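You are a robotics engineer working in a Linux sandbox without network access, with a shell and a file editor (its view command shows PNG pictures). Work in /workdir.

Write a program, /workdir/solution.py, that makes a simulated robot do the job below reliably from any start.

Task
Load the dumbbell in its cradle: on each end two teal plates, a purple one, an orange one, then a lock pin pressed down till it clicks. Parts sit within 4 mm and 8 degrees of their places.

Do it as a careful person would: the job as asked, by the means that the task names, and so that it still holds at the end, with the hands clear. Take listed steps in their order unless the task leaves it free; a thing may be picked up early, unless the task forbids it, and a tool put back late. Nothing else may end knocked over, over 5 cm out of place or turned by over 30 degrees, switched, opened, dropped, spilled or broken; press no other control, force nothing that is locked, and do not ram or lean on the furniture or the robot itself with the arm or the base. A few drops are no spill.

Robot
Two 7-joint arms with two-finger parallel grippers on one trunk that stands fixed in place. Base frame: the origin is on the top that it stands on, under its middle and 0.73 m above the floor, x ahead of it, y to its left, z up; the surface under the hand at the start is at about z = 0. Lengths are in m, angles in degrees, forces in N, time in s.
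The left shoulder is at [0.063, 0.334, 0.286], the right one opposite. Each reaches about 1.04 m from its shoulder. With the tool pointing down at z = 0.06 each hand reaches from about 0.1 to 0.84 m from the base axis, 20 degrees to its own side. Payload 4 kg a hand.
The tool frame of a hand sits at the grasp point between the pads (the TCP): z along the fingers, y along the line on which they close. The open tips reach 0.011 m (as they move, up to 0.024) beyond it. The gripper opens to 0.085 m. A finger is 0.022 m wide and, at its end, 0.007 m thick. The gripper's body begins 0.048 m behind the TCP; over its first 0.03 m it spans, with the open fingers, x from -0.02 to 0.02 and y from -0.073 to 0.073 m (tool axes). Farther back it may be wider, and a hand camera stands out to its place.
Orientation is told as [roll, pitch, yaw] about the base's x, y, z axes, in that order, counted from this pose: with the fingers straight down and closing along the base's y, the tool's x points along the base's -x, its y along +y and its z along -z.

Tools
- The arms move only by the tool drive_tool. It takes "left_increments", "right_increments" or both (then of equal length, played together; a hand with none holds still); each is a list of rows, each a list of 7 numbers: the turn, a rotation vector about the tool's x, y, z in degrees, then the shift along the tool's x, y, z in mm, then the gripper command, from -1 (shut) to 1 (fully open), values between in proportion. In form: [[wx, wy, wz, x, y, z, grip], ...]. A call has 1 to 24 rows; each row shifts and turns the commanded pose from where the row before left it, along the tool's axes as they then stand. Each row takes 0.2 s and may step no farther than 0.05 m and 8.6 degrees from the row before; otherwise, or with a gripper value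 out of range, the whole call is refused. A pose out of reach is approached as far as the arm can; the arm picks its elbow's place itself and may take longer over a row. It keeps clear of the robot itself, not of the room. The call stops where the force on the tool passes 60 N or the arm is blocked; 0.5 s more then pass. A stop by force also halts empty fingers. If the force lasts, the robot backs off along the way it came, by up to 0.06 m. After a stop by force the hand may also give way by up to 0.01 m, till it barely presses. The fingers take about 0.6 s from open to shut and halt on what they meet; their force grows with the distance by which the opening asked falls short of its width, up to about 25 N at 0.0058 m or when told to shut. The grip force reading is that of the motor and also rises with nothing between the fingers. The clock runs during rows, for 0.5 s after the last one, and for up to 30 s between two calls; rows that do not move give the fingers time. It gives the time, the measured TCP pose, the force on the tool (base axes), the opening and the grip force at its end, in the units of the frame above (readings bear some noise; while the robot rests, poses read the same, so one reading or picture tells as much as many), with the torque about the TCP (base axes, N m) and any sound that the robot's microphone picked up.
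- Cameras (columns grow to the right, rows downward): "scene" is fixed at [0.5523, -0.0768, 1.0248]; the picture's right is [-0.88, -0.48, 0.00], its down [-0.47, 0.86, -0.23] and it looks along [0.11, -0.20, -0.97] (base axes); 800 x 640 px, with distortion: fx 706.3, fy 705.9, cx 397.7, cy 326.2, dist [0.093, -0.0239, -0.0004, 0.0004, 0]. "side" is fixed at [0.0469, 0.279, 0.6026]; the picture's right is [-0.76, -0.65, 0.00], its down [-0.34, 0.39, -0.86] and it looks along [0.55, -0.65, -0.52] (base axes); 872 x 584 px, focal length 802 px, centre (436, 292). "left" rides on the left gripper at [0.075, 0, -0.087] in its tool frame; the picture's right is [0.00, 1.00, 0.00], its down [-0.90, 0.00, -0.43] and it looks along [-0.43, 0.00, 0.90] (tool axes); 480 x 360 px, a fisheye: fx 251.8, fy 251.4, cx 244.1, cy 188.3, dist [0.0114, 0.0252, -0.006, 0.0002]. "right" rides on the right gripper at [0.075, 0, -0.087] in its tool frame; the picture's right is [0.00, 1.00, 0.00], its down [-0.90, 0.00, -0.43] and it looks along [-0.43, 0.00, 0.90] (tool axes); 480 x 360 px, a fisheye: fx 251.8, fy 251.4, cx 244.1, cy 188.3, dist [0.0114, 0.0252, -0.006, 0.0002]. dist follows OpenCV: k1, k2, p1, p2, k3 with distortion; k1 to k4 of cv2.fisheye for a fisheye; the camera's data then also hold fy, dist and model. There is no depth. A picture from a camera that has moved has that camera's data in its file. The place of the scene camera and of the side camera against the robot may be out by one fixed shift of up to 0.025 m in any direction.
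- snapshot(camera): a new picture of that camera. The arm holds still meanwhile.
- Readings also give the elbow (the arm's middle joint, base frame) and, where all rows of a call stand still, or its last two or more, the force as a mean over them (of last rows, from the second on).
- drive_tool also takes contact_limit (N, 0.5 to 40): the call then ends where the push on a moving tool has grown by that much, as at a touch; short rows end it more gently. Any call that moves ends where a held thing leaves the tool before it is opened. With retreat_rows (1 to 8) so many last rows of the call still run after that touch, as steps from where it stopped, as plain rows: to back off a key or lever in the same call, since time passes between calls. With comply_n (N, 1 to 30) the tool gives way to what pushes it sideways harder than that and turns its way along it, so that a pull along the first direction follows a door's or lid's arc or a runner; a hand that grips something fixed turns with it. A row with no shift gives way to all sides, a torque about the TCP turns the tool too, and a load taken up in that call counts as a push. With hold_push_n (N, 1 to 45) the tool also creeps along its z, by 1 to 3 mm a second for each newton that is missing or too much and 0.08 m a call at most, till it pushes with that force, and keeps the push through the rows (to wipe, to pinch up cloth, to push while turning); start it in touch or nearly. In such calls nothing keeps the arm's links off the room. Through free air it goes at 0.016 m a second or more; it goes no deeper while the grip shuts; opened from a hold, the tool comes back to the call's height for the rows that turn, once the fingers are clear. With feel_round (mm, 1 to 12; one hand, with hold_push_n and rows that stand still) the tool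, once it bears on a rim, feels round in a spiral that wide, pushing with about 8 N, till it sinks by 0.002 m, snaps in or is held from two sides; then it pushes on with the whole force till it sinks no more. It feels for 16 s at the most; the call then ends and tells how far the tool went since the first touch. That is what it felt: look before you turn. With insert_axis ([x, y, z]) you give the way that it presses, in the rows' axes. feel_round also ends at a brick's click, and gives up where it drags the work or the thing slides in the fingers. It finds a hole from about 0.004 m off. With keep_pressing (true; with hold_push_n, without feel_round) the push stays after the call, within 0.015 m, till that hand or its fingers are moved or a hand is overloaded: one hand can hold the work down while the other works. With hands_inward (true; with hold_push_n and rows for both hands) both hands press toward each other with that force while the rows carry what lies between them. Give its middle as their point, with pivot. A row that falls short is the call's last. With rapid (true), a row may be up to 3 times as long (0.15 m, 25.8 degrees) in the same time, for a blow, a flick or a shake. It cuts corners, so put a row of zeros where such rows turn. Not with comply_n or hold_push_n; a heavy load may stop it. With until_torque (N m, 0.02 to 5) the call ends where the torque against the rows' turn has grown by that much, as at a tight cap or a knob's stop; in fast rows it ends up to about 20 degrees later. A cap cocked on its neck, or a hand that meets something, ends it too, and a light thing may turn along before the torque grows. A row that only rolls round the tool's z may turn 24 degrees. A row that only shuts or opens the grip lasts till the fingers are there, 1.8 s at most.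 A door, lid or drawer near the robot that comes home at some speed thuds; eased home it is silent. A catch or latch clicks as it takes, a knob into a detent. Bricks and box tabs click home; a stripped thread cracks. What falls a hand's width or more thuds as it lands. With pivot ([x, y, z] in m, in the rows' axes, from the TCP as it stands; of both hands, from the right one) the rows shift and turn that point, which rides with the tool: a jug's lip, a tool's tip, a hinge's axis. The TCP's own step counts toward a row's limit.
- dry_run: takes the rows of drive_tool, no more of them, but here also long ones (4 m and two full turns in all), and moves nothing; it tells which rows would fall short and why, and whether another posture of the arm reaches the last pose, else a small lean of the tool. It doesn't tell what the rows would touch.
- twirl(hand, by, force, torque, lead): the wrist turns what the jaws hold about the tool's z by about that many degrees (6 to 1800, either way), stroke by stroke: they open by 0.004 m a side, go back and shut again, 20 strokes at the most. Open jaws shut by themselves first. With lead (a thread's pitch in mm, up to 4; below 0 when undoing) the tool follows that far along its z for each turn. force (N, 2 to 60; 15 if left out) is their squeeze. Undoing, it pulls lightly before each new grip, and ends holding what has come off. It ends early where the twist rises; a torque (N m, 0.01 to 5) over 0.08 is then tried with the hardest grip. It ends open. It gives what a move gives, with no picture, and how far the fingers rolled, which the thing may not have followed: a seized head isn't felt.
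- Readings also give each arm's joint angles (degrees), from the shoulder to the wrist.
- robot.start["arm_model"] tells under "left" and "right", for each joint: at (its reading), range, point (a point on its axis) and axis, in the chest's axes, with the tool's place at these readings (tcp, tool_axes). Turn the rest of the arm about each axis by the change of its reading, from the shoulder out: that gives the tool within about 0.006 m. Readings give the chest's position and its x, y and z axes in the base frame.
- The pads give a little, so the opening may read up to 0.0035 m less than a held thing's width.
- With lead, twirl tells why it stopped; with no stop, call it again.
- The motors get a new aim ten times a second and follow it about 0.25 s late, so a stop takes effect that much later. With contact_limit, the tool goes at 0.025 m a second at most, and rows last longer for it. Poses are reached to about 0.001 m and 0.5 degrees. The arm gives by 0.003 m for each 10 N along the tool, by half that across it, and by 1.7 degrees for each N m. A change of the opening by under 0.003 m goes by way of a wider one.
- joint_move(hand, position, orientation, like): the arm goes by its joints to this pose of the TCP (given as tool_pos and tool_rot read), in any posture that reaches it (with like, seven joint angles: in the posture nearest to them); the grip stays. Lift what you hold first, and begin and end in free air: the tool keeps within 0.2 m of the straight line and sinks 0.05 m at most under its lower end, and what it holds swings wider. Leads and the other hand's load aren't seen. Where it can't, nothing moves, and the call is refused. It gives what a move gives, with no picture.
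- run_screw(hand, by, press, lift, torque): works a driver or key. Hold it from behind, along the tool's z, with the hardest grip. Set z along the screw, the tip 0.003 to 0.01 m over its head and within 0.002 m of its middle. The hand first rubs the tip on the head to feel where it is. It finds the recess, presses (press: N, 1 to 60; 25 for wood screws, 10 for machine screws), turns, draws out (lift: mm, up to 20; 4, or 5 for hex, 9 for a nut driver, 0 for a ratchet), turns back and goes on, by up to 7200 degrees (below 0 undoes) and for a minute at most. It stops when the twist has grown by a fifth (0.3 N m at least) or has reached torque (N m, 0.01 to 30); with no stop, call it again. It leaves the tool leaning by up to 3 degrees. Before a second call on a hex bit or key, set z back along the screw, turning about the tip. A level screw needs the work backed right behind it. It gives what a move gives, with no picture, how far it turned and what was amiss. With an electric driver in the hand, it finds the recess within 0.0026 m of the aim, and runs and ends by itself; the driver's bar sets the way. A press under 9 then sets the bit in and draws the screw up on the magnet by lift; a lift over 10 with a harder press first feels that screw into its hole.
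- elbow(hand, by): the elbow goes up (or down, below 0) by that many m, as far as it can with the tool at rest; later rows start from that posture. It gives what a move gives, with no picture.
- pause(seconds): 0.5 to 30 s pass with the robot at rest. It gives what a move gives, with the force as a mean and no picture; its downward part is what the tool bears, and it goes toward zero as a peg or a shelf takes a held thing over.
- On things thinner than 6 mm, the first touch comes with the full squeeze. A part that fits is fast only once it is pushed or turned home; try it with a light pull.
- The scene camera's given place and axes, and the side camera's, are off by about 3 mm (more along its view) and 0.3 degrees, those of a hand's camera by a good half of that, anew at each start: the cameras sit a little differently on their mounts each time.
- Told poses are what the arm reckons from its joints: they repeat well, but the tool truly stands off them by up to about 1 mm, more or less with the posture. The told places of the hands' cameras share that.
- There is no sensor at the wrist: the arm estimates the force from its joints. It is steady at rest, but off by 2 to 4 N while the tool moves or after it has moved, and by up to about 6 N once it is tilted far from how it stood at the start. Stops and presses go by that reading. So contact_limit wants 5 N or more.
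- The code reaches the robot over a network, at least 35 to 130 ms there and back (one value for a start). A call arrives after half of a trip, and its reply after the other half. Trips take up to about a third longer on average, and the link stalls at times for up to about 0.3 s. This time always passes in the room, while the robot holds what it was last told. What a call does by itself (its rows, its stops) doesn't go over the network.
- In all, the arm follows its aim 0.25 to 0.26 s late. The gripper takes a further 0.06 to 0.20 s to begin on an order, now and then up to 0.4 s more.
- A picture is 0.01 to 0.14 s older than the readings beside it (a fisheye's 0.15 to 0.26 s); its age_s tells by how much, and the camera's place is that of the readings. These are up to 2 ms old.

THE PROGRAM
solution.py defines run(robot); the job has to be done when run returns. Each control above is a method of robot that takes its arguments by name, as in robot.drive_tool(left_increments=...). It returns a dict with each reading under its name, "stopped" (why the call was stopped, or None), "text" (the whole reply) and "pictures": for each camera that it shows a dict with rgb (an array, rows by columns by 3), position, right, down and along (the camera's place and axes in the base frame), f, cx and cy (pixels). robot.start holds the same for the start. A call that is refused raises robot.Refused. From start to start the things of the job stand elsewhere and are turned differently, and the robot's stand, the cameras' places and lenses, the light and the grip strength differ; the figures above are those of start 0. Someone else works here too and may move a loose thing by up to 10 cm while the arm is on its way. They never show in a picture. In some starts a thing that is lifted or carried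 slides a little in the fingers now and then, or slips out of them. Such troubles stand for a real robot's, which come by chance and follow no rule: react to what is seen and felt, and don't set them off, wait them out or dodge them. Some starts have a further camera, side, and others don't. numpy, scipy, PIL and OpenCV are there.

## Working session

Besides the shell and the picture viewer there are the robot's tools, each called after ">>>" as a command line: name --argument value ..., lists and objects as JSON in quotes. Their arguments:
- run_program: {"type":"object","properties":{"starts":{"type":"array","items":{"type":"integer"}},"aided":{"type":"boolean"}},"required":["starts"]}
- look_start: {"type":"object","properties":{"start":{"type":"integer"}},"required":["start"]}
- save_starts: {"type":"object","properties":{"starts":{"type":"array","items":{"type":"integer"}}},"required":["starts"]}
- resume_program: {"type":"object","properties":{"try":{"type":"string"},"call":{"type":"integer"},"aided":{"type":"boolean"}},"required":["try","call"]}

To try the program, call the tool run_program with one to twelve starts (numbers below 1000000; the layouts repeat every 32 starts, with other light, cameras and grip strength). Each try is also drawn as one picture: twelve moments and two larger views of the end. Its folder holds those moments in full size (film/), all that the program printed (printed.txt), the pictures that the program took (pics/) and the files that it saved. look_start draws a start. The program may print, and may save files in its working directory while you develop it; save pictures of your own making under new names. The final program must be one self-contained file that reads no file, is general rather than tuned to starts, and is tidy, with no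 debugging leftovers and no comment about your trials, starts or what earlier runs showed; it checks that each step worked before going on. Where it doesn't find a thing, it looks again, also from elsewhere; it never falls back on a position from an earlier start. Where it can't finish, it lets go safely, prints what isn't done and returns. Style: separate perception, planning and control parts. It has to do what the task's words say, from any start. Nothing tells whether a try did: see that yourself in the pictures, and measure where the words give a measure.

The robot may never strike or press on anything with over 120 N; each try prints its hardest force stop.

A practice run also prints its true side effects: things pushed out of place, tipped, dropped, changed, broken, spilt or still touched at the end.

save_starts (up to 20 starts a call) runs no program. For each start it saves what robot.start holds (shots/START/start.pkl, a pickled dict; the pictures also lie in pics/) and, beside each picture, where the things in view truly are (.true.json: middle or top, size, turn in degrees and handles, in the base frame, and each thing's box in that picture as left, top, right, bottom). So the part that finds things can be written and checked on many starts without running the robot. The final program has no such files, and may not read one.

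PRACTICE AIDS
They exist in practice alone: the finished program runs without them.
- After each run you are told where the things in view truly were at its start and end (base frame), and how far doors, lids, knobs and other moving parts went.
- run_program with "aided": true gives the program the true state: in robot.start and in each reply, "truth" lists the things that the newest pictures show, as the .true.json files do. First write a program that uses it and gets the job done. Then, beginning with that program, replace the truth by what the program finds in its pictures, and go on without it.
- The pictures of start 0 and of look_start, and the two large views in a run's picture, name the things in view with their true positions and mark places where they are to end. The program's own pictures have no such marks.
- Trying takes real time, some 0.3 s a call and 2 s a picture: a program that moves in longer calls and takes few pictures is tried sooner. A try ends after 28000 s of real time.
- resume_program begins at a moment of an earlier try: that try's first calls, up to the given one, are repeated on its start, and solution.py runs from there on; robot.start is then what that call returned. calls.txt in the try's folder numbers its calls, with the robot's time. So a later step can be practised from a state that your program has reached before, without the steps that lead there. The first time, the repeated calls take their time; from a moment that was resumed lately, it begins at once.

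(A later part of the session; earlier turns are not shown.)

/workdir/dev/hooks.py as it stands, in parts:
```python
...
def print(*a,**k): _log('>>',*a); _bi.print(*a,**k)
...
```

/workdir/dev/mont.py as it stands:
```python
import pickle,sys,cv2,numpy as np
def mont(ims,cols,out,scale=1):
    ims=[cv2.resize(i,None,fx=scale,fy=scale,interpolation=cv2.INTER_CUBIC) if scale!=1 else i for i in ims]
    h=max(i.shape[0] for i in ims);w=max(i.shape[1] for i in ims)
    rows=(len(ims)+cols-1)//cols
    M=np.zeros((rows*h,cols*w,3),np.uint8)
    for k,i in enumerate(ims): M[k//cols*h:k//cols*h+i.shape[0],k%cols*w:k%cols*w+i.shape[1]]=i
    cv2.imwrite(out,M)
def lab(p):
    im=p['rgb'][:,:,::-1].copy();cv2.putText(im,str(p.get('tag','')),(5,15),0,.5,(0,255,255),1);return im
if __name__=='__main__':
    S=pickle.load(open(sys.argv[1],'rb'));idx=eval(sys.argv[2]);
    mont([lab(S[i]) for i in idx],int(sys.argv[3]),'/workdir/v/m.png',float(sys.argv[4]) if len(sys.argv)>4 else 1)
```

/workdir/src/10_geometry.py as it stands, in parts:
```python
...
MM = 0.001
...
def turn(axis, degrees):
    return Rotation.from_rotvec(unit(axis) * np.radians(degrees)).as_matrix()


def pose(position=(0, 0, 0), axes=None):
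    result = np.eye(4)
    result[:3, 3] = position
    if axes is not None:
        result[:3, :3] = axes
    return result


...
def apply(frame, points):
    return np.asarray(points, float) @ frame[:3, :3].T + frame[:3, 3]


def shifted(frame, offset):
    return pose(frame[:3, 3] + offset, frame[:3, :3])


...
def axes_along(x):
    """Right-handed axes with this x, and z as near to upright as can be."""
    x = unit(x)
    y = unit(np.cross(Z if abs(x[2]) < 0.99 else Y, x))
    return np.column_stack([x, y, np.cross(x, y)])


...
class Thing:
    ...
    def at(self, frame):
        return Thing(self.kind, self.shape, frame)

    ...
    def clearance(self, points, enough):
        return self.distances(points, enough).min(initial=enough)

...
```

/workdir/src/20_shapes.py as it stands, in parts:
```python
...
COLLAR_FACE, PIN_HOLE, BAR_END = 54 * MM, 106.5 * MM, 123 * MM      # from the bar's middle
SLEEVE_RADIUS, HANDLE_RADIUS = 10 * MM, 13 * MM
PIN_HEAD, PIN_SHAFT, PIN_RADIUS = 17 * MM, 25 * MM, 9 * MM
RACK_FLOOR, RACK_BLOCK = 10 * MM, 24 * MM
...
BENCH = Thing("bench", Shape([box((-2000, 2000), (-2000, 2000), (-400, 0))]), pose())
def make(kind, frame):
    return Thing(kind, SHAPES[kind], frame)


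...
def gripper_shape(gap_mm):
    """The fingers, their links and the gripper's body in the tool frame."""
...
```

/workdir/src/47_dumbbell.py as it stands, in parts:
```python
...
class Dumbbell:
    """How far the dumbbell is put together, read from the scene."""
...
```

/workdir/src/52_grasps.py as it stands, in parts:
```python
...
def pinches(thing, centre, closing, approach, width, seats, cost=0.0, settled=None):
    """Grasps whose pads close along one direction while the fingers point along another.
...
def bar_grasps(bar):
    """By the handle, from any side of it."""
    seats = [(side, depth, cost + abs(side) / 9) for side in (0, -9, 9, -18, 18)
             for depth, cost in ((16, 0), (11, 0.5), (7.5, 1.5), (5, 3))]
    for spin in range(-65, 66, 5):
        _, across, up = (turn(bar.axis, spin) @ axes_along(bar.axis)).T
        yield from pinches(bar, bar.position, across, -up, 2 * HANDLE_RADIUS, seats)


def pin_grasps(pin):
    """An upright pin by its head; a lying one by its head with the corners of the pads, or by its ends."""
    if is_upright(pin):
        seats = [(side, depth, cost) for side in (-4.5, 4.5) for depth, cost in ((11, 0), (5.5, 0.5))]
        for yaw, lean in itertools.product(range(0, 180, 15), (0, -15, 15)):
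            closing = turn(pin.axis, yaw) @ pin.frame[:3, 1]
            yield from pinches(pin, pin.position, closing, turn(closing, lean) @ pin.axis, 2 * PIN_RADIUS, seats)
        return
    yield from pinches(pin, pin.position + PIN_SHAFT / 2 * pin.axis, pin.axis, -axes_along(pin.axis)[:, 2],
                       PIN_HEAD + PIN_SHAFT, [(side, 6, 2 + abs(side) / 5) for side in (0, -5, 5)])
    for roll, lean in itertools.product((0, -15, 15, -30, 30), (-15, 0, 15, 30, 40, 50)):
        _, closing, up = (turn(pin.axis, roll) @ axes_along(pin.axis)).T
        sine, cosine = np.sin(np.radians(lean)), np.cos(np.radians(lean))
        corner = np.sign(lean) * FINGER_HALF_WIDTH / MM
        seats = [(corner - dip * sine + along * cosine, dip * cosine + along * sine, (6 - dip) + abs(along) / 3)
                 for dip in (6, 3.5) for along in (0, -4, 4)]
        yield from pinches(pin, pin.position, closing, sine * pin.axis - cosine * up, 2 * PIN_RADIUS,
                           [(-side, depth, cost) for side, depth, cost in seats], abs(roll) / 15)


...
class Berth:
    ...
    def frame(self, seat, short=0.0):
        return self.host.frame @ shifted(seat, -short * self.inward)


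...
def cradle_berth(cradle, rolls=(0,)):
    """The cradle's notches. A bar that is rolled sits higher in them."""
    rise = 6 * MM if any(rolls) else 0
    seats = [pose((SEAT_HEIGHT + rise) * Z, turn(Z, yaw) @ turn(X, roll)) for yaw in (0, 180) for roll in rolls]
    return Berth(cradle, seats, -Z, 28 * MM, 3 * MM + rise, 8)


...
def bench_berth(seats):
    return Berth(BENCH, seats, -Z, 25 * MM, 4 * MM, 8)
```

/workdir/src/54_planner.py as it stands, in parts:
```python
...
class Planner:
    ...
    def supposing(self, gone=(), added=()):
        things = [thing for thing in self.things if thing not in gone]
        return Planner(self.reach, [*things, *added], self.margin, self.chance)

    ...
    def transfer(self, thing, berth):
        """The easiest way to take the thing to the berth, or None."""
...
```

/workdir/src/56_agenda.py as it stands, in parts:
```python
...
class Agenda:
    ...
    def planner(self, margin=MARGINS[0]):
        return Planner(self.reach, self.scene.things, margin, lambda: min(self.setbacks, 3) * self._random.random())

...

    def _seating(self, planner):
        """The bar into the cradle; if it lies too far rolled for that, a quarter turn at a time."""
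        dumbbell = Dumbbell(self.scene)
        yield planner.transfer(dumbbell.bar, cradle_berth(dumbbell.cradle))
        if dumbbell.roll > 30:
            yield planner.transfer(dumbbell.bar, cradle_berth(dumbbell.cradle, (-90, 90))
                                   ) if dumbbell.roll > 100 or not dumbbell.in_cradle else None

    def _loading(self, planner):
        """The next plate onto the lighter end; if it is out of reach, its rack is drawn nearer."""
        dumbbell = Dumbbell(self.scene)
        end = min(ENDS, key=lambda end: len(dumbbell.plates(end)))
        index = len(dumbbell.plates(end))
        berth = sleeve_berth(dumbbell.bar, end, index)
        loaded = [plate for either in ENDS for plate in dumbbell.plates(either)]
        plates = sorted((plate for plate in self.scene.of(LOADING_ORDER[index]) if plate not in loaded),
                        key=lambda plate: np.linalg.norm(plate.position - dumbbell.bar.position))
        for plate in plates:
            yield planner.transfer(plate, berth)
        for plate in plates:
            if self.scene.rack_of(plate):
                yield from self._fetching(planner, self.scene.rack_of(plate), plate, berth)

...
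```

```bash
cd /workdir; export OMP_NUM_THREADS=1 OPENBLAS_NUM_THREADS=1; cat > /tmp/d2.py <<'E'
exec(open('/workdir/dev/lib.py').read())
rack=make('rack',pose())
for c,d in (((70.6,-21.6,19),(.95,-.31,0)),((67.8,-27,19),(1,.09,0)),((69.4,-18.9,19),(.92,-.40,0))):
    pin=make('pin',pose(np.array(c)*MM,axes_along(d)));out=[]
    for roll,lean in itertools.product(range(-60,61,10),range(-30,61,15)):
        _, closing, up = (turn(pin.axis, roll) @ axes_along(pin.axis)).T
        sine, cosine = np.sin(np.radians(lean)), np.cos(np.radians(lean))
        corner = np.sign(lean) * 11
        seats = [(-(corner - dip * sine + along * cosine), dip * cosine + along * sine, (dip,along)) for dip in (5,3.5,2.5) for along in (-12,-9,-6,-3,0,3)]
        for side,depth,tag in seats:
          g=next(pinches(pin, pin.position, closing, sine * pin.axis - cosine * up, .018,[(side,depth,0)]));t=pin.frame@g.stance
          v=min(o.clearance(apply(t,gripper_shape(k).skin),.01) for o in (rack,BENCH) for k in (18,25))
          out.append((round(v*1e3,1),roll,lean,tag))
    print([tuple(o) for o in sorted(out,reverse=True)[:14]])
    out=[]
    for roll,along,depth in itertools.product(range(-60,61,15),(20,25,30,35,38),(2,4)):
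        _, closing, up = (turn(pin.axis, roll) @ axes_along(pin.axis)).T
        g=next(pinches(pin, pin.position+along*MM*pin.axis, closing, -up, .005,[(0,depth,0)]));t=pin.frame@g.stance
        out.append((round(min(o.clearance(apply(t,gripper_shape(k).skin),.01) for o in (rack,BENCH,pin)[:3-(k==5)] for k in (5,12))*1e3,1),roll,along,depth))
    print('shaft',sorted(out,reverse=True)[:8])
E
python3 /tmp/d2.py | sed 's/np.float64//g'
```

```text
[((0.9), 10, -30, (2.5, -9)), ((0.7), 10, -30, (3.5, -9)), ((0.6), 10, -15, (2.5, -9)), ((0.3), 0, -15, (2.5, -6)), ((0.3), 0, -15, (2.5, -9)), ((0.2), 20, -30, (2.5, -9)), ((0.2), -10, 60, (2.5, -12)), ((-0.1), 20, -30, (3.5, -9)), ((-0.1), 10, -30, (5, -9)), ((-0.2), 30, 60, (2.5, -3)), ((-0.2), 30, -30, (2.5, -3)), ((-0.2), 30, -30, (2.5, -9)), ((-0.2), 10, -15, (3.5, -9)), ((-0.3), 30, 45, (2.5, -6))]Traceback (most recent call last):
  File "/tmp/d2.py", line 19, in <module>
    out.append((round(min(o.clearance(apply(t,gripper_shape(k).skin),.01) for o in (rack,BENCH,pin)[:3-(k==5)] for k in (5,12))*1e3,1),roll,along,depth))
                                                                                                        ^
NameError: name 'k' is not defined
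```

```bash
cd /workdir; export OMP_NUM_THREADS=1 OPENBLAS_NUM_THREADS=1; cat > /tmp/d2.py <<'E'
exec(open('/workdir/dev/lib.py').read())
rack=make('rack',pose())
for c,d in (((70.6,-21.6,19),(.95,-.31,0)),((67.8,-27,19),(1,.09,0)),((69.4,-18.9,19),(.92,-.40,0))):
    pin=make('pin',pose(np.array(c)*MM,axes_along(d)));out=[]
    for roll,along,depth,op in itertools.product(range(-60,61,15),(23,28,33,38),(2.5,4),(12,14)):
        _, closing, up = (turn(pin.axis, roll) @ axes_along(pin.axis)).T
        g=next(pinches(pin, pin.position+along*MM*pin.axis, closing, -up, .005,[(0,depth,0)]));t=pin.frame@g.stance
        out.append((float(round(min(o.clearance(apply(t,gripper_shape(k).skin),.01) for k in (5,op) for o in (rack,BENCH,pin)[:3-(k==5)])*1e3,1)),roll,along,depth,op))
    print('shaft',sorted(out,reverse=True)[:10])
    out=[]
    for roll,side,depth in itertools.product(range(-90,91,15),(-9,-6,-3,0,3,6,9),(-4,)):
        _, closing, up = (turn(pin.axis, roll) @ axes_along(pin.axis)).T
        g=next(pinches(pin, pin.position, pin.axis, -up, .017,[(side,depth,0)]));t=pin.frame@g.stance
        out.append((float(round(min(o.clearance(apply(t,gripper_shape(k).skin),.01) for k in (17,25) for o in (rack,BENCH))*1e3,1)),roll,side,depth))
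    print('cap',sorted(out,reverse=True)[:10])
E
python3 /tmp/d2.py
```

```text
shaft [(3.5, 30, 38, 2.5, 12), (3.5, 0, 38, 4, 12), (3.5, 0, 38, 2.5, 12), (3.3, 30, 38, 2.5, 14), (3.0, 45, 38, 2.5, 14), (3.0, 30, 38, 4, 14), (3.0, 30, 38, 4, 12), (3.0, 15, 38, 4, 14), (3.0, 15, 38, 4, 12), (3.0, 15, 38, 2.5, 14)]
cap [(4.0, 0, -3, -4), (4.0, 0, -6, -4), (4.0, 0, -9, -4), (3.3, -15, -9, -4), (2.0, -15, -6, -4), (1.8, 0, 0, -4), (1.6, 15, -9, -4), (1.5, 15, -6, -4), (1.4, 45, 9, -4), (1.3, 15, -3, -4)]
shaft [(-0.1, 45, 23, 2.5, 12), (-0.2, 45, 38, 2.5, 12), (-0.2, 45, 28, 2.5, 12), (-0.6, 45, 33, 2.5, 12), (-0.7, 45, 28, 2.5, 14), (-0.8, 45, 38, 2.5, 14), (-0.8, 45, 23, 2.5, 14), (-1.1, 45, 33, 2.5, 14), (-1.2, 45, 38, 4, 12), (-1.2, 45, 23, 4, 12)]
cap [(4.6, 60, 6, -4), (4.5, 75, 6, -4), (4.4, 75, 9, -4), (4.3, 45, 6, -4), (4.3, 45, 3, -4), (4.3, 30, -6, -4), (4.2, 45, -6, -4), (4.2, 45, -9, -4), (4.1, 60, 3, -4), (4.1, 60, 0, -4)]
shaft [(3.8, 30, 38, 2.5, 14), (3.5, 30, 38, 2.5, 12), (3.2, 30, 38, 4, 14), (3.0, 0, 38, 4, 14), (3.0, 0, 38, 2.5, 14), (2.9, 0, 38, 4, 12), (2.9, 0, 38, 2.5, 12), (2.7, 15, 38, 4, 14), (2.7, 15, 38, 4, 12), (2.7, 15, 38, 2.5, 14)]
cap [(4.0, 0, -6, -4), (4.0, 0, -9, -4), (3.1, -15, -9, -4), (3.0, 0, -3, -4), (1.7, 15, -9, -4), (1.4, -15, -6, -4), (1.0, 15, 0, -4), (0.6, 15, -3, -4), (0.6, 15, -6, -4), (0.3, 60, 9, -4)]
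```

```bash
cd /workdir; export OMP_NUM_THREADS=1 OPENBLAS_NUM_THREADS=1; python3 - <<'E'
p='src/52_grasps.py';s=open(p).read()
s=s.replace('''    """By the handle, from any side of it."""''','''    """By the handle, from any side of it, or else by one of the square blocks."""''')
s=s.replace('''2 * HANDLE_RADIUS, seats)
''','''2 * HANDLE_RADIUS, seats)
    for end, quarter in itertools.product(ENDS, range(4)):
        _, across, up = (turn(bar.axis, 90 * quarter) @ bar.frame[:3, :3]).T
        if up[2] > 0.8:
            yield from pinches(bar, bar.position + end * 35 * MM * bar.axis, across, -up, BAR_BLOCK, [(0, 9, 6)])
''')
a=s.index("    yield from pinches(pin, pin.position + PIN_SHAFT / 2");b=s.index("    for roll, lean in itertools.product((0, -15")
s=s[:a]+'''    down = -axes_along(pin.axis)[:, 2]
    for middle, width, depth, cost in ((PIN_SHAFT / 2, PIN_HEAD + PIN_SHAFT, 6, 2), (0, PIN_HEAD, -4, 5)):
        yield from pinches(pin, pin.position + middle * pin.axis, pin.axis, down, width,
                           [(side, depth, cost + abs(side) / 5) for side in (0, -5, 5, -8, 8)])
'''+s[b:]
s=s.replace('''a lying one by its head with the corners of the pads, or by its ends."""''','''a lying one lengthwise, or by its head with the corners of the pads."""''')
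open(p,'w').write(s)
p='src/20_shapes.py';s=open(p).read()
s=s.replace("SLEEVE_RADIUS, HANDLE_RADIUS = 10 * MM, 13 * MM\n","SLEEVE_RADIUS, HANDLE_RADIUS, BAR_BLOCK = 10 * MM, 13 * MM, 28 * MM\n")
open(p,'w').write(s)
p='src/56_agenda.py';s=open(p).read()
a=s.index("    def _seating(");b=s.index("    def _loading(")
s=s[:a]+'''    def _seating(self, planner):
        """The bar into the cradle: a quarter turn at a time if it is rolled, by way of a freer place if hemmed in."""
        dumbbell = Dumbbell(self.scene)
        bar, berths = dumbbell.bar, [cradle_berth(dumbbell.cradle)]
        if dumbbell.roll > (100 if dumbbell.in_cradle else 30):
            berths.append(cradle_berth(dumbbell.cradle, (-90, 90)))
        for berth in berths:
            yield planner.transfer(bar, berth)
        for along, up in itertools.product(np.array([30, -30, 50, -50]) * MM, np.array([0, 4, 8]) * MM):
            moved = bar.at(shifted(bar.frame, along * bar.axis + up * Z))
            aside = planner.transfer(bar, bench_berth([moved.frame]))
            if aside and any(planner.supposing([bar], [moved]).transfer(moved, berth) for berth in berths):
                yield aside

'''+s[b:]
open(p,'w').write(s)
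E
time timeout 570 python3 dev/t_plan.py 4 5 9 11 14 15 17 18 19 23 25 31 | cut -c1-900 | sort -n | sed 's/ \. / /g'
```

```text
4 1 t3 ok bar>cradle(y265 l15 s559|y180 l15 s533 sh0 c2.5) t0 t0 t2 t2 p0 p2 o2 o3 pin>bar pin>bar .
5 1 t3 ok pin>rack bar>cradle t1 t0 t3 t1 p0 p2 o1 o4 pin>bar pin>bar .
9 1 t4 ok bar>cradle t0 t0 t1 t3 p0 p2 o0 o3 pin>bar pin>bench(y70 l0 s354|y180 l15 s397 sh0 c6.0) pin>rack(y90 l30 s356|y89 l60 s653 sh13 c0.0) pin>bar .
11 1 t3 ok pin>rack bar>cradle t0 t0 t2 HAUL[-40.   3.] t2 p0 p1 o1 o2 pin>bar pin>bar HAUL[40. -3.]
14 -1 t3 ok bar>cradle(y210 l25 s443|y180 l48 s498 sh0 c2.5) bar>cradle(y180 l30 s543|y180 l60 s523 sh3 c0.5) t0 t1 t2 t2 p0 p2 o2 o3 pin>bar pin>bar .
14 1 t3 ok bar>cradle(y210 l15 s326|y360 l58 s519 sh0 c0.5) bar>cradle(y180 l30 s543|y180 l60 s523 sh3 c0.5) t0 t1 t2 t2 p0 p2 o2 o3 pin>bar pin>bar .
15 -1 t4 ok bar>cradle(y186 l5 s503|y180 l6 s498 sh0 c4.0) bar>cradle(y180 l30 s542|y180 l60 s522 sh0 c0.0) t0 t0 t0 HAUL[-30.  -3.] t1 p0 p0 o1 o1 pin>bar pin>bench(y94 l0 s460|y180 l15 s398 sh0 c6.0) pin>rack(y90 l40 s347|y290 l50 s646 sh11 c0.0) pin>bar HAUL[30.  3.]
15 1 t4 ok bar>cradle(y186 l5 s503|y180 l16 s481 sh0 c4.0) bar>cradle(y180 l60 s521|y180 l30 s541 sh0 c0.0) t0 t0 t0 HAUL[-30.  -3.] t1 p0 p0 o1 o1 pin>bar pin>bench(y94 l0 s460|y180 l15 s398 sh0 c6.0) pin>rack(y90 l40 s347|y290 l50 s646 sh11 c0.0) pin>bar HAUL[30.  3.]
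17 1 t3 ok pin>rack pin>bench bar>cradle(y265 l0 s496|y179 l0 s496 sh0 c2.0) t0 t0 t2 HAUL[-38. -12.] t1 p1 p0 o1 o3 pin>bar pin>rack(y135 l40 s526|y266 l50 s523 sh11 c0.0) pin>bar HAUL[38. 12.]
18 1 t206 UNDONE ['the bar is not seated in the cradle', 'a teal plate is not on the near end'] 
19 1 t2 ok pin>rack pin>rack(y258 l30 s579|y279 l60 s667 sh9 c4.8) bar>cradle t0 t0 t1 t2 p0 p0 o1 o2 pin>bar pin>bar .
23 1 t3 ok bar>cradle t0 t0 t2 t2 p2 p0 o2 o4 pin>bar pin>bench(y72 l0 s367|y180 l15 s379 sh0 c6.0) pin>rack(y90 l30 s352|y98 l60 s647 sh13 c0.0) pin>bar .
25 1 t15 ok pin>bench(y120 l15 s447|y180 l15 s361 sh0 c0.0) bar>cradle t0 t0 t2 pin>rack(y270 l0 s589|y264 l0 s403 sh5 c0.0) [11s] HAUL[-50.   0.] t1 p0 p1 o1 o3 pin>bar pin>bench pin>rack(y270 l40 s687|y264 l50 s551 sh11 c0.0) pin>bar HAUL[50. -0.]
31 1 t3 ok bar>cradle t0 t0 t1 HAUL[-40.  -1.] t1 p0 p0 o0 o2 pin>bar pin>rack(y306 l40 s563|y286 l50 s660 sh11 c3.5) HAUL[40.  1.] pin>bar(y241 l15 s561|y195 l15 s654 sh9 c0.5) M1.2 .
real	3m39.732s
user	4m13.673s
sys	0m0.510s
```

```bash
cd /workdir && ls -la src dev && wc -l src/*.py
```

```text
dev:
total 104
drwxr-xr-x 2 agent agent 4096 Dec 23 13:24 .
drwxr-xr-x 9 agent agent 4096 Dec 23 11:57 ..
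-rw-r--r-- 1 agent agent  364 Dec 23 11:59 build.py
-rw-r--r-- 1 agent agent 1268 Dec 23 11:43 cam.py
-rw-r--r-- 1 agent agent 3196 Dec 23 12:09 e1.py
-rw-r--r-- 1 agent agent 2416 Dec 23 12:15 e2.py
-rw-r--r-- 1 agent agent  952 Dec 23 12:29 e3.py
-rw-r--r-- 1 agent agent 1005 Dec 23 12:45 e4.py
-rw-r--r-- 1 agent agent 1552 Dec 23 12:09 e_lib.py
-rw-r--r-- 1 agent agent 1031 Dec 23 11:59 e_views.py
-rw-r--r-- 1 agent agent 2268 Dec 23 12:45 hooks.py
-rw-r--r-- 1 agent agent 2895 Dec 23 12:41 lib.py
-rw-r--r-- 1 agent agent 1533 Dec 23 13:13 mk_truth.py
-rw-r--r-- 1 agent agent  760 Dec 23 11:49 mont.py
-rw-r--r-- 1 agent agent 1655 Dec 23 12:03 t_cal.py
-rw-r--r-- 1 agent agent 3301 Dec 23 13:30 t_plan.py
-rw-r--r-- 1 agent agent 1894 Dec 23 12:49 t_search.py
-rw-r--r-- 1 agent agent 1570 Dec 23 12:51 t_survey.py
-rw-r--r-- 1 agent agent  503 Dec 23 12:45 t_v.py
-rw-r--r-- 1 agent agent  777 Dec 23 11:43 tools_a.py
-rw-r--r-- 1 agent agent  530 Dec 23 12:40 v1.py
-rw-r--r-- 1 agent agent  333 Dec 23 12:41 v2.py
-rw-r--r-- 1 agent agent  249 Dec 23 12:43 v3.py
-rw-r--r-- 1 agent agent  675 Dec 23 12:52 v4.py
-rw-r--r-- 1 agent agent 1045 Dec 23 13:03 v5.py
-rw-r--r-- 1 agent agent 2358 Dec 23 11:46 x_base.py

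src:
total 120
drwxr-xr-x 2 agent agent  4096 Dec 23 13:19 .
drwxr-xr-x 9 agent agent  4096 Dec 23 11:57 ..
-rw-r--r-- 1 agent agent   319 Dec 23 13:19 00_head.py
-rw-r--r-- 1 agent agent  9654 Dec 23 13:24 10_geometry.py
-rw-r--r-- 1 agent agent  6239 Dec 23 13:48 20_shapes.py
-rw-r--r-- 1 agent agent 14009 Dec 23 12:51 30_pictures.py
-rw-r--r-- 1 agent agent  9132 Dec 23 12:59 40_search.py
-rw-r--r-- 1 agent agent 10681 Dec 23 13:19 45_scene.py
-rw-r--r-- 1 agent agent  2077 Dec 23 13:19 47_dumbbell.py
-rw-r--r-- 1 agent agent  4657 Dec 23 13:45 50_reach.py
-rw-r--r-- 1 agent agent  6387 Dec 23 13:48 52_grasps.py
-rw-r--r-- 1 agent agent 10505 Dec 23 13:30 54_planner.py
-rw-r--r-- 1 agent agent  8325 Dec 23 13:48 56_agenda.py
-rw-r--r-- 1 agent agent  2906 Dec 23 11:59 60_arm.py
   11 src/00_head.py
  250 src/10_geometry.py
  136 src/20_shapes.py
  264 src/30_pictures.py
  169 src/40_search.py
  216 src/45_scene.py
   47 src/47_dumbbell.py
   91 src/50_reach.py
  125 src/52_grasps.py
  186 src/54_planner.py
  150 src/56_agenda.py
   77 src/60_arm.py
 1722 total
```

```bash
cd /workdir && cat src/00_head.py src/10_geometry.py src/20_shapes.py
```

```text
"""Loads the adjustable dumbbell: the bar into its cradle, four plates on each end, two lock pins."""

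import functools
import itertools
from collections import namedtuple

import cv2
import numpy as np
from scipy import linalg, ndimage
from scipy.spatial import ConvexHull
from scipy.spatial.transform import Rotation
# ======================================================================================
# Geometry: poses are 4 x 4 matrices, shapes are lists of convex solids
# ======================================================================================

MM = 0.001
X, Y, Z = np.eye(3)


def unit(v):
    v = np.asarray(v, float)
    return v / (np.linalg.norm(v, axis=-1, keepdims=True) + 1e-12)


def turn(axis, degrees):
    return Rotation.from_rotvec(unit(axis) * np.radians(degrees)).as_matrix()


def pose(position=(0, 0, 0), axes=None):
    result = np.eye(4)
    result[:3, 3] = position
    if axes is not None:
        result[:3, :3] = axes
    return result


def inverse(frame):
    return pose(-frame[:3, :3].T @ frame[:3, 3], frame[:3, :3].T)


def apply(frame, points):
    return np.asarray(points, float) @ frame[:3, :3].T + frame[:3, 3]


def shifted(frame, offset):
    return pose(frame[:3, 3] + offset, frame[:3, :3])


def turned(frame, axis, degrees, pivot=None):
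    """The frame after a turn about an axis through the pivot (its own origin if none)."""
    pivot = frame[:3, 3] if pivot is None else np.asarray(pivot)
    rotation = turn(axis, degrees)
    return pose(pivot + rotation @ (frame[:3, 3] - pivot), rotation @ frame[:3, :3])


def twist_pose(twist):
    """A pose from a shift (m) and a rotation vector (rad)."""
    return pose(twist[:3], Rotation.from_rotvec(twist[3:]).as_matrix())


def pose_twist(frame):
    return np.r_[frame[:3, 3], Rotation.from_matrix(frame[:3, :3]).as_rotvec()]


def separation(a, b):
    """Distance (m) and angle (degrees) between two poses."""
    twist = pose_twist(inverse(a) @ b)
    return np.linalg.norm(twist[:3]), np.degrees(np.linalg.norm(twist[3:]))


def angle_between(a, b):
    return np.degrees(np.arccos(np.clip((unit(a) * unit(b)).sum(-1), -1, 1)))


def axes_from(z, y):
    """Right-handed axes with this z, and y as near as can be to the given one."""
    z = unit(z)
    y = unit(y - (y @ z) * z)
    return np.column_stack([np.cross(y, z), y, z])


def axes_along(x):
    """Right-handed axes with this x, and z as near to upright as can be."""
    x = unit(x)
    y = unit(np.cross(Z if abs(x[2]) < 0.99 else Y, x))
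    return np.column_stack([x, y, np.cross(x, y)])


def heading(degrees):
    return turn(Z, degrees)[:, 0]


def bearing(direction):
    return np.degrees(np.arctan2(direction[1], direction[0]))


def wrapped(degrees, period=360.0):
    return (degrees + period / 2) % period - period / 2


class Solid:
    """A convex body of one material."""

    def __init__(self, corners, material=None):
        self.corners = np.asarray(corners, float)
        self.material = material
        hull = ConvexHull(self.corners)
        planes, face = np.unique(hull.equations.round(7), axis=0, return_inverse=True)
        face = face.ravel()
        self.normals, self.offsets = planes[:, :3], -planes[:, 3]
        own, slot = np.indices(hull.neighbors.shape).reshape(2, -1)
        other = hull.neighbors[own, slot]
        keep = (own < other) & (face[own] != face[other])
        own, slot, other = own[keep], slot[keep], other[keep]
        self.edge_faces = np.column_stack([face[own], face[other]])
        self.edge_from = self.corners[hull.simplices[own, (slot + 1) % 3]]
        self.edge_to = self.corners[hull.simplices[own, (slot + 2) % 3]]
        self.triangles = self.corners[hull.simplices]
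        self.centre = self.corners.mean(0)
        self.radius = np.linalg.norm(self.corners - self.centre, axis=1).max()

    def distance(self, points):
        """A lower bound of the distance to each point; negative inside."""
        return (points @ self.normals.T - self.offsets).max(-1)

    def entry(self, origin, rays):
        """How far each unit ray runs till it meets the solid; infinite where it misses."""
        result = np.full(len(rays), np.inf)
        towards = self.centre - origin
        near = towards @ towards - (rays @ towards) ** 2 < self.radius ** 2
        if near.any():
            slope = rays[near] @ self.normals.T
            slope[np.abs(slope) < 1e-12] = 1e-12
            reach = (self.offsets - self.normals @ origin) / slope
            enter = np.where(slope < 0, reach, -np.inf).max(1)
            leave = np.where(slope > 0, reach, np.inf).min(1)
            result[near] = np.where((enter < leave) & (enter > 0), enter, np.inf)
        return result

    def _along_edges(self, chosen, spacing):
        start, step = self.edge_from[chosen], self.edge_to[chosen] - self.edge_from[chosen]
        length = np.linalg.norm(step, axis=1)
        ends = np.cumsum(length)
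        places = np.arange(spacing / 2, ends[-1] if len(ends) else 0, spacing)
        index = np.searchsorted(ends, places)
        share = 1 - (ends[index] - places) / length[index]
        return start[index] + share[:, None] * step[index], unit(step[index])

    def outline(self, eye, spacing):
        """Points of the outline as seen from the eye, and the outward direction at each."""
        facing = self.normals @ eye > self.offsets
        points, tangents = self._along_edges(np.not_equal(*facing[self.edge_faces.T]), spacing)
        outward = unit(np.cross(tangents, points - eye))
        return points, outward * np.sign(((points - self.centre) * outward).sum(1))[:, None]

    def skin(self, spacing):
        """Points that cover the surface."""
        points = [self.corners, self._along_edges(slice(None), spacing)[0]]
        for a, b, c in self.triangles:
            count = int(max(np.linalg.norm(b - a), np.linalg.norm(c - a)) / spacing) + 1
            u, v = np.mgrid[1:count, 1:count].reshape(2, -1, 1) / count
            points.append((a + u * (b - a) + v * (c - a))[(u + v < 1)[:, 0]])
        points = np.vstack(points)
        _, first = np.unique(np.floor(points / spacing), axis=0, return_index=True)
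        return points[first]


def box(xs, ys, zs, material=None):
    """A box from its ranges in mm."""
    return Solid(np.array(list(itertools.product(xs, ys, zs))) * MM, material)


def prism(xs, section, material=None):
    """A convex (y, z) section drawn out along x; in mm."""
    return Solid(np.array([(x, y, z) for x in xs for y, z in section]) * MM, material)


def lathe(profile, material=None, sides=40):
    """A convex (x, radius) profile turned about the x axis; in mm."""
    angles = np.arange(sides) * 2 * np.pi / sides
    return Solid(np.array([(x, r * np.cos(a), r * np.sin(a))
                           for x, r in profile for a in angles]) * MM, material)


class Spot:
    """The round mouth of a hole in a solid's surface; in mm."""

    def __init__(self, centre, normal, radius, material):
        self.centre, self.normal = np.array(centre, float) * MM, unit(normal)
        self.radius, self.material = radius * MM, material

    def outline(self, eye, spacing):
        if unit(eye - self.centre) @ self.normal < 0.45:
            return np.empty((0, 3)), np.empty((0, 3))
        count = max(12, int(2 * np.pi * self.radius / spacing))
        angles = np.arange(count) * 2 * np.pi / count
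        _, u, v = axes_along(self.normal).T
        outward = np.outer(np.cos(angles), u) + np.outer(np.sin(angles), v)
        points = self.centre + self.radius * outward
        across = unit(np.cross(np.cross(self.normal, outward), points - eye))
        return points, across * np.sign((across * outward).sum(1))[:, None]


class Shape:
    """Solids and the spots on them, in a frame of their own."""

    def __init__(self, solids, spots=(), spacing=4 * MM):
        self.solids, self.spots, self.spacing = solids, spots, spacing
        corners = np.vstack([solid.corners for solid in solids])
        self.low, self.high = corners.min(0), corners.max(0)

    def skin(self):
        return np.vstack([solid.skin(self.spacing) for solid in self.solids])


class Thing:
    """A shape at a pose in the base frame."""

    def __init__(self, kind, shape, frame):
        self.kind, self.shape, self.frame = kind, shape, frame

    @property
    def position(self):
        return self.frame[:3, 3]

    @property
    def axis(self):
        return self.frame[:3, 0]

    def at(self, frame):
        return Thing(self.kind, self.shape, frame)

    @property
    def skin(self):
        return apply(self.frame, self.shape.skin)

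    @property
    def bounds(self):
        """The lowest and the highest corner of a box round it, along the base's axes."""
        middle = apply(self.frame, (self.shape.low + self.shape.high) / 2)
        half = np.abs(self.frame[:3, :3]) @ (self.shape.high - self.shape.low) / 2
        return middle - half, middle + half

    def distances(self, points, enough):
        """The distances (negative inside) of those points that may be nearer than `enough`."""
        local = apply(inverse(self.frame), points)
        local = local[((local > self.shape.low - enough) & (local < self.shape.high + enough)).all(1)]
        if not len(local):
            return np.empty(0)
        return np.min([solid.distance(local) for solid in self.shape.solids], axis=0)

    def clearance(self, points, enough):
        return self.distances(points, enough).min(initial=enough)

    def cast(self, eye, rays):
        """For each ray, how far it runs to this thing and the material that it meets."""
        origin, local = apply(inverse(self.frame), eye), rays @ self.frame[:3, :3]
        depths = np.array([solid.entry(origin, local) for solid in self.shape.solids])
        materials = np.array([solid.material or "" for solid in self.shape.solids])
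        return depths.min(0), materials[depths.argmin(0)]
# ======================================================================================
# The shapes of the kit and of the gripper (sizes in mm, named lengths in m)
# ======================================================================================

LOADING_ORDER = ("teal", "teal", "purple", "orange")
PLATE_RADIUS = {"teal": 44 * MM, "purple": 34.5 * MM, "orange": 27.5 * MM}
PLATE_THICKNESS = {"teal": 12 * MM, "purple": 10 * MM, "orange": 8 * MM}
SEAT_HEIGHT = 59 * MM                           # the bar's axis over the bench, in the cradle
COLLAR_FACE, PIN_HOLE, BAR_END = 54 * MM, 106.5 * MM, 123 * MM      # from the bar's middle
SLEEVE_RADIUS, HANDLE_RADIUS, BAR_BLOCK = 10 * MM, 13 * MM, 28 * MM
PIN_HEAD, PIN_SHAFT, PIN_RADIUS = 17 * MM, 25 * MM, 9 * MM
RACK_FLOOR, RACK_BLOCK = 10 * MM, 24 * MM
RACK_SLOTS = (-90, -45, 0, 45)
RACK_HOLE = np.array([90, 0, 38]) * MM


def plate_place(index):
    """How far from the bar's middle the middle of this plate belongs."""
    thicknesses = [PLATE_THICKNESS[colour] for colour in LOADING_ORDER[:index + 1]]
    return COLLAR_FACE + sum(thicknesses) - thicknesses[-1] / 2


def pin_mouth(end):
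    """Where a pin enters this end of the bar, in the bar's frame."""
    return np.array([end * PIN_HOLE, 0, SLEEVE_RADIUS])


def mirrored(values, side):
    return [side * value for value in values]


def plate_shape(colour):
    radius, half, bevel = PLATE_RADIUS[colour] / MM, PLATE_THICKNESS[colour] / MM / 2, 1.5
    return Shape([lathe([(-half, radius - bevel), (bevel - half, radius),
                         (half - bevel, radius), (half, radius - bevel)], colour)])


def bar_shape():
    """x runs along the bar; z points out of the faces marked TOP."""
    key = [(-14, 14), (14, 14), (14, -6), (6, -14), (-6, -14), (-14, -6)]
    solids, spots = [lathe([(-32, 13), (32, 13)], "black", 24)], []
    for side in (-1, 1):
        solids += [prism(mirrored((32, 50), side), key, "steel"),
                   lathe([(side * 50, 20), (side * COLLAR_FACE / MM, 20)], "steel", 32),
                   lathe([(side * 54, 10), (side * 121, 10), (side * 123, 8)], "steel", 24)]
        spots += [Spot((side * PIN_HOLE / MM, 0, up * 9.8), up * Z, 2.9, "hole") for up in (-1, 1)]
    return Shape(solids, spots)


def pin_shape():
    """The origin is the middle of the head; x points to the tip."""
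    half, tip = PIN_HEAD / MM / 2, (PIN_HEAD / 2 + PIN_SHAFT) / MM
    return Shape([lathe([(-half, 7.8), (1.2 - half, 9), (half, 9)], "red", 24),
                  lathe([(half, 2.5), (tip - 2.5, 2.5), (tip, 1.2)], "steel", 12)])


def notched_post(xs, half_width, floor, seat, top, material):
    """Two cheeks and a sill round the notch that takes one of the bar's blocks."""
    solids = [box(xs, (-half_width, half_width), (floor, seat - 14), material)]
    for side in (-1, 1):
        cheek = [(6.5, seat - 14), (15.5, seat - 5), (half_width, seat - 5), (half_width, seat - 14)]
        horn = [(15.5, seat - 5), (15.5, top - 3), (18, top), (half_width, top), (half_width, seat - 5)]
        solids += [prism(xs, [(side * y, z) for y, z in part], material) for part in (cheek, horn)]
    return solids


def cradle_shape():
    solids = [box((-99, 99), (-54, 54), (0, 12), "black")]
    for side in (-1, 1):
        solids.append(box(mirrored((99, 121), side), (-11.5, 11.5), (0, 4), "black"))
        solids += notched_post(mirrored((34, 48), side), 30, 12, SEAT_HEIGHT / MM, 62, "black")
    return Shape(solids)


def rest_shape():
    solids = [box((-55, 55), (-30, 30), (3, 10), "wood")]
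    for side in (-1, 1):
        solids += notched_post(mirrored((34, 48), side), 29, 10, 32, 37, "wood")
    return Shape(solids)


def rack_shape():
    """x points to the block that holds a pin."""
    solids = [box((-110, 110), (-30, 30), (3, 10), "wood"), box((78, 102), (-12, 12), (10, 38), "wood")]
    for slot in RACK_SLOTS:
        solids += [box((slot + side * 6.5, slot + side * 11), (-27, 27), (10, 19), "wood") for side in (-1, 1)]
    return Shape(solids, [Spot(RACK_HOLE / MM, Z, 3.2, "hole")])


SHAPES = {"bar": bar_shape(), "pin": pin_shape(), "cradle": cradle_shape(), "rest": rest_shape(),
          "rack": rack_shape(), **{colour: plate_shape(colour) for colour in PLATE_RADIUS}}
BENCH = Thing("bench", Shape([box((-2000, 2000), (-2000, 2000), (-400, 0))]), pose())


def make(kind, frame):
    return Thing(kind, SHAPES[kind], frame)


def finger_reach(gap):
    """How far the finger tips stand beyond the TCP at this opening."""
    return np.sqrt(0.0575 ** 2 - (gap / 2 - 0.0055) ** 2) - 0.033


@functools.lru_cache(maxsize=None)
def gripper_shape(gap_mm):
    """The fingers, their links and the gripper's body in the tool frame."""
    h, tip = gap_mm / 2, finger_reach(gap_mm * MM) / MM
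    crank = (62 - 5 * (1 - gap_mm / 85) ** 2, -89.5 + 24 * (1 - gap_mm / 85))

    def link(width, side, *joints):
        angles = np.arange(8) * np.pi / 4
        return prism((-width, width), [(side * (y + 6.5 * np.cos(a)), z + 6.5 * np.sin(a))
                                       for y, z in joints for a in angles])

    solids = []
    for side in (-1, 1):
        solids += [box((-11, 11), mirrored((h, h + 7.5), side), (tip - 38, tip), "black"),
                   prism((-7.5, 7.5), [(side * (h + y), tip + z) for y, z in
                                       ((7, -1), (13, -4), (14.5, -40), (7, -40))]),
                   link(13.5, side, (h + 7.7, tip - 44.5), (h + 25.7, tip - 51)),
                   link(19.5, side, (h + 7.7, tip - 51), (13.2, -77.5)),
                   link(13.5, side, (h + 25.7, tip - 51), crank)]
    body = [box((-19, 19), (-43, 43), (-140, -64)), box((-30, 30), (-38, 38), (-145, -72))]
    return Shape(solids + body)


def wrist_shape():
    """The camera, its bracket and the wrist in the tool frame."""
    housing = [(x, y, z) for y in (-23, 23) for x, z in ((54, -95), (96, -75), (112, -108), (70, -128))]
    angles = np.arange(16) * np.pi / 8
    wrist = [(48 * np.cos(a), 48 * np.sin(a), z) for a in angles for z in (-125, -360)]
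    bracket = box((30, 80), (-12, 12), (-150, -110))
    return Shape([Solid(np.array(housing) * MM), Solid(np.array(wrist) * MM), bracket], spacing=10 * MM)


WRIST = wrist_shape()
```

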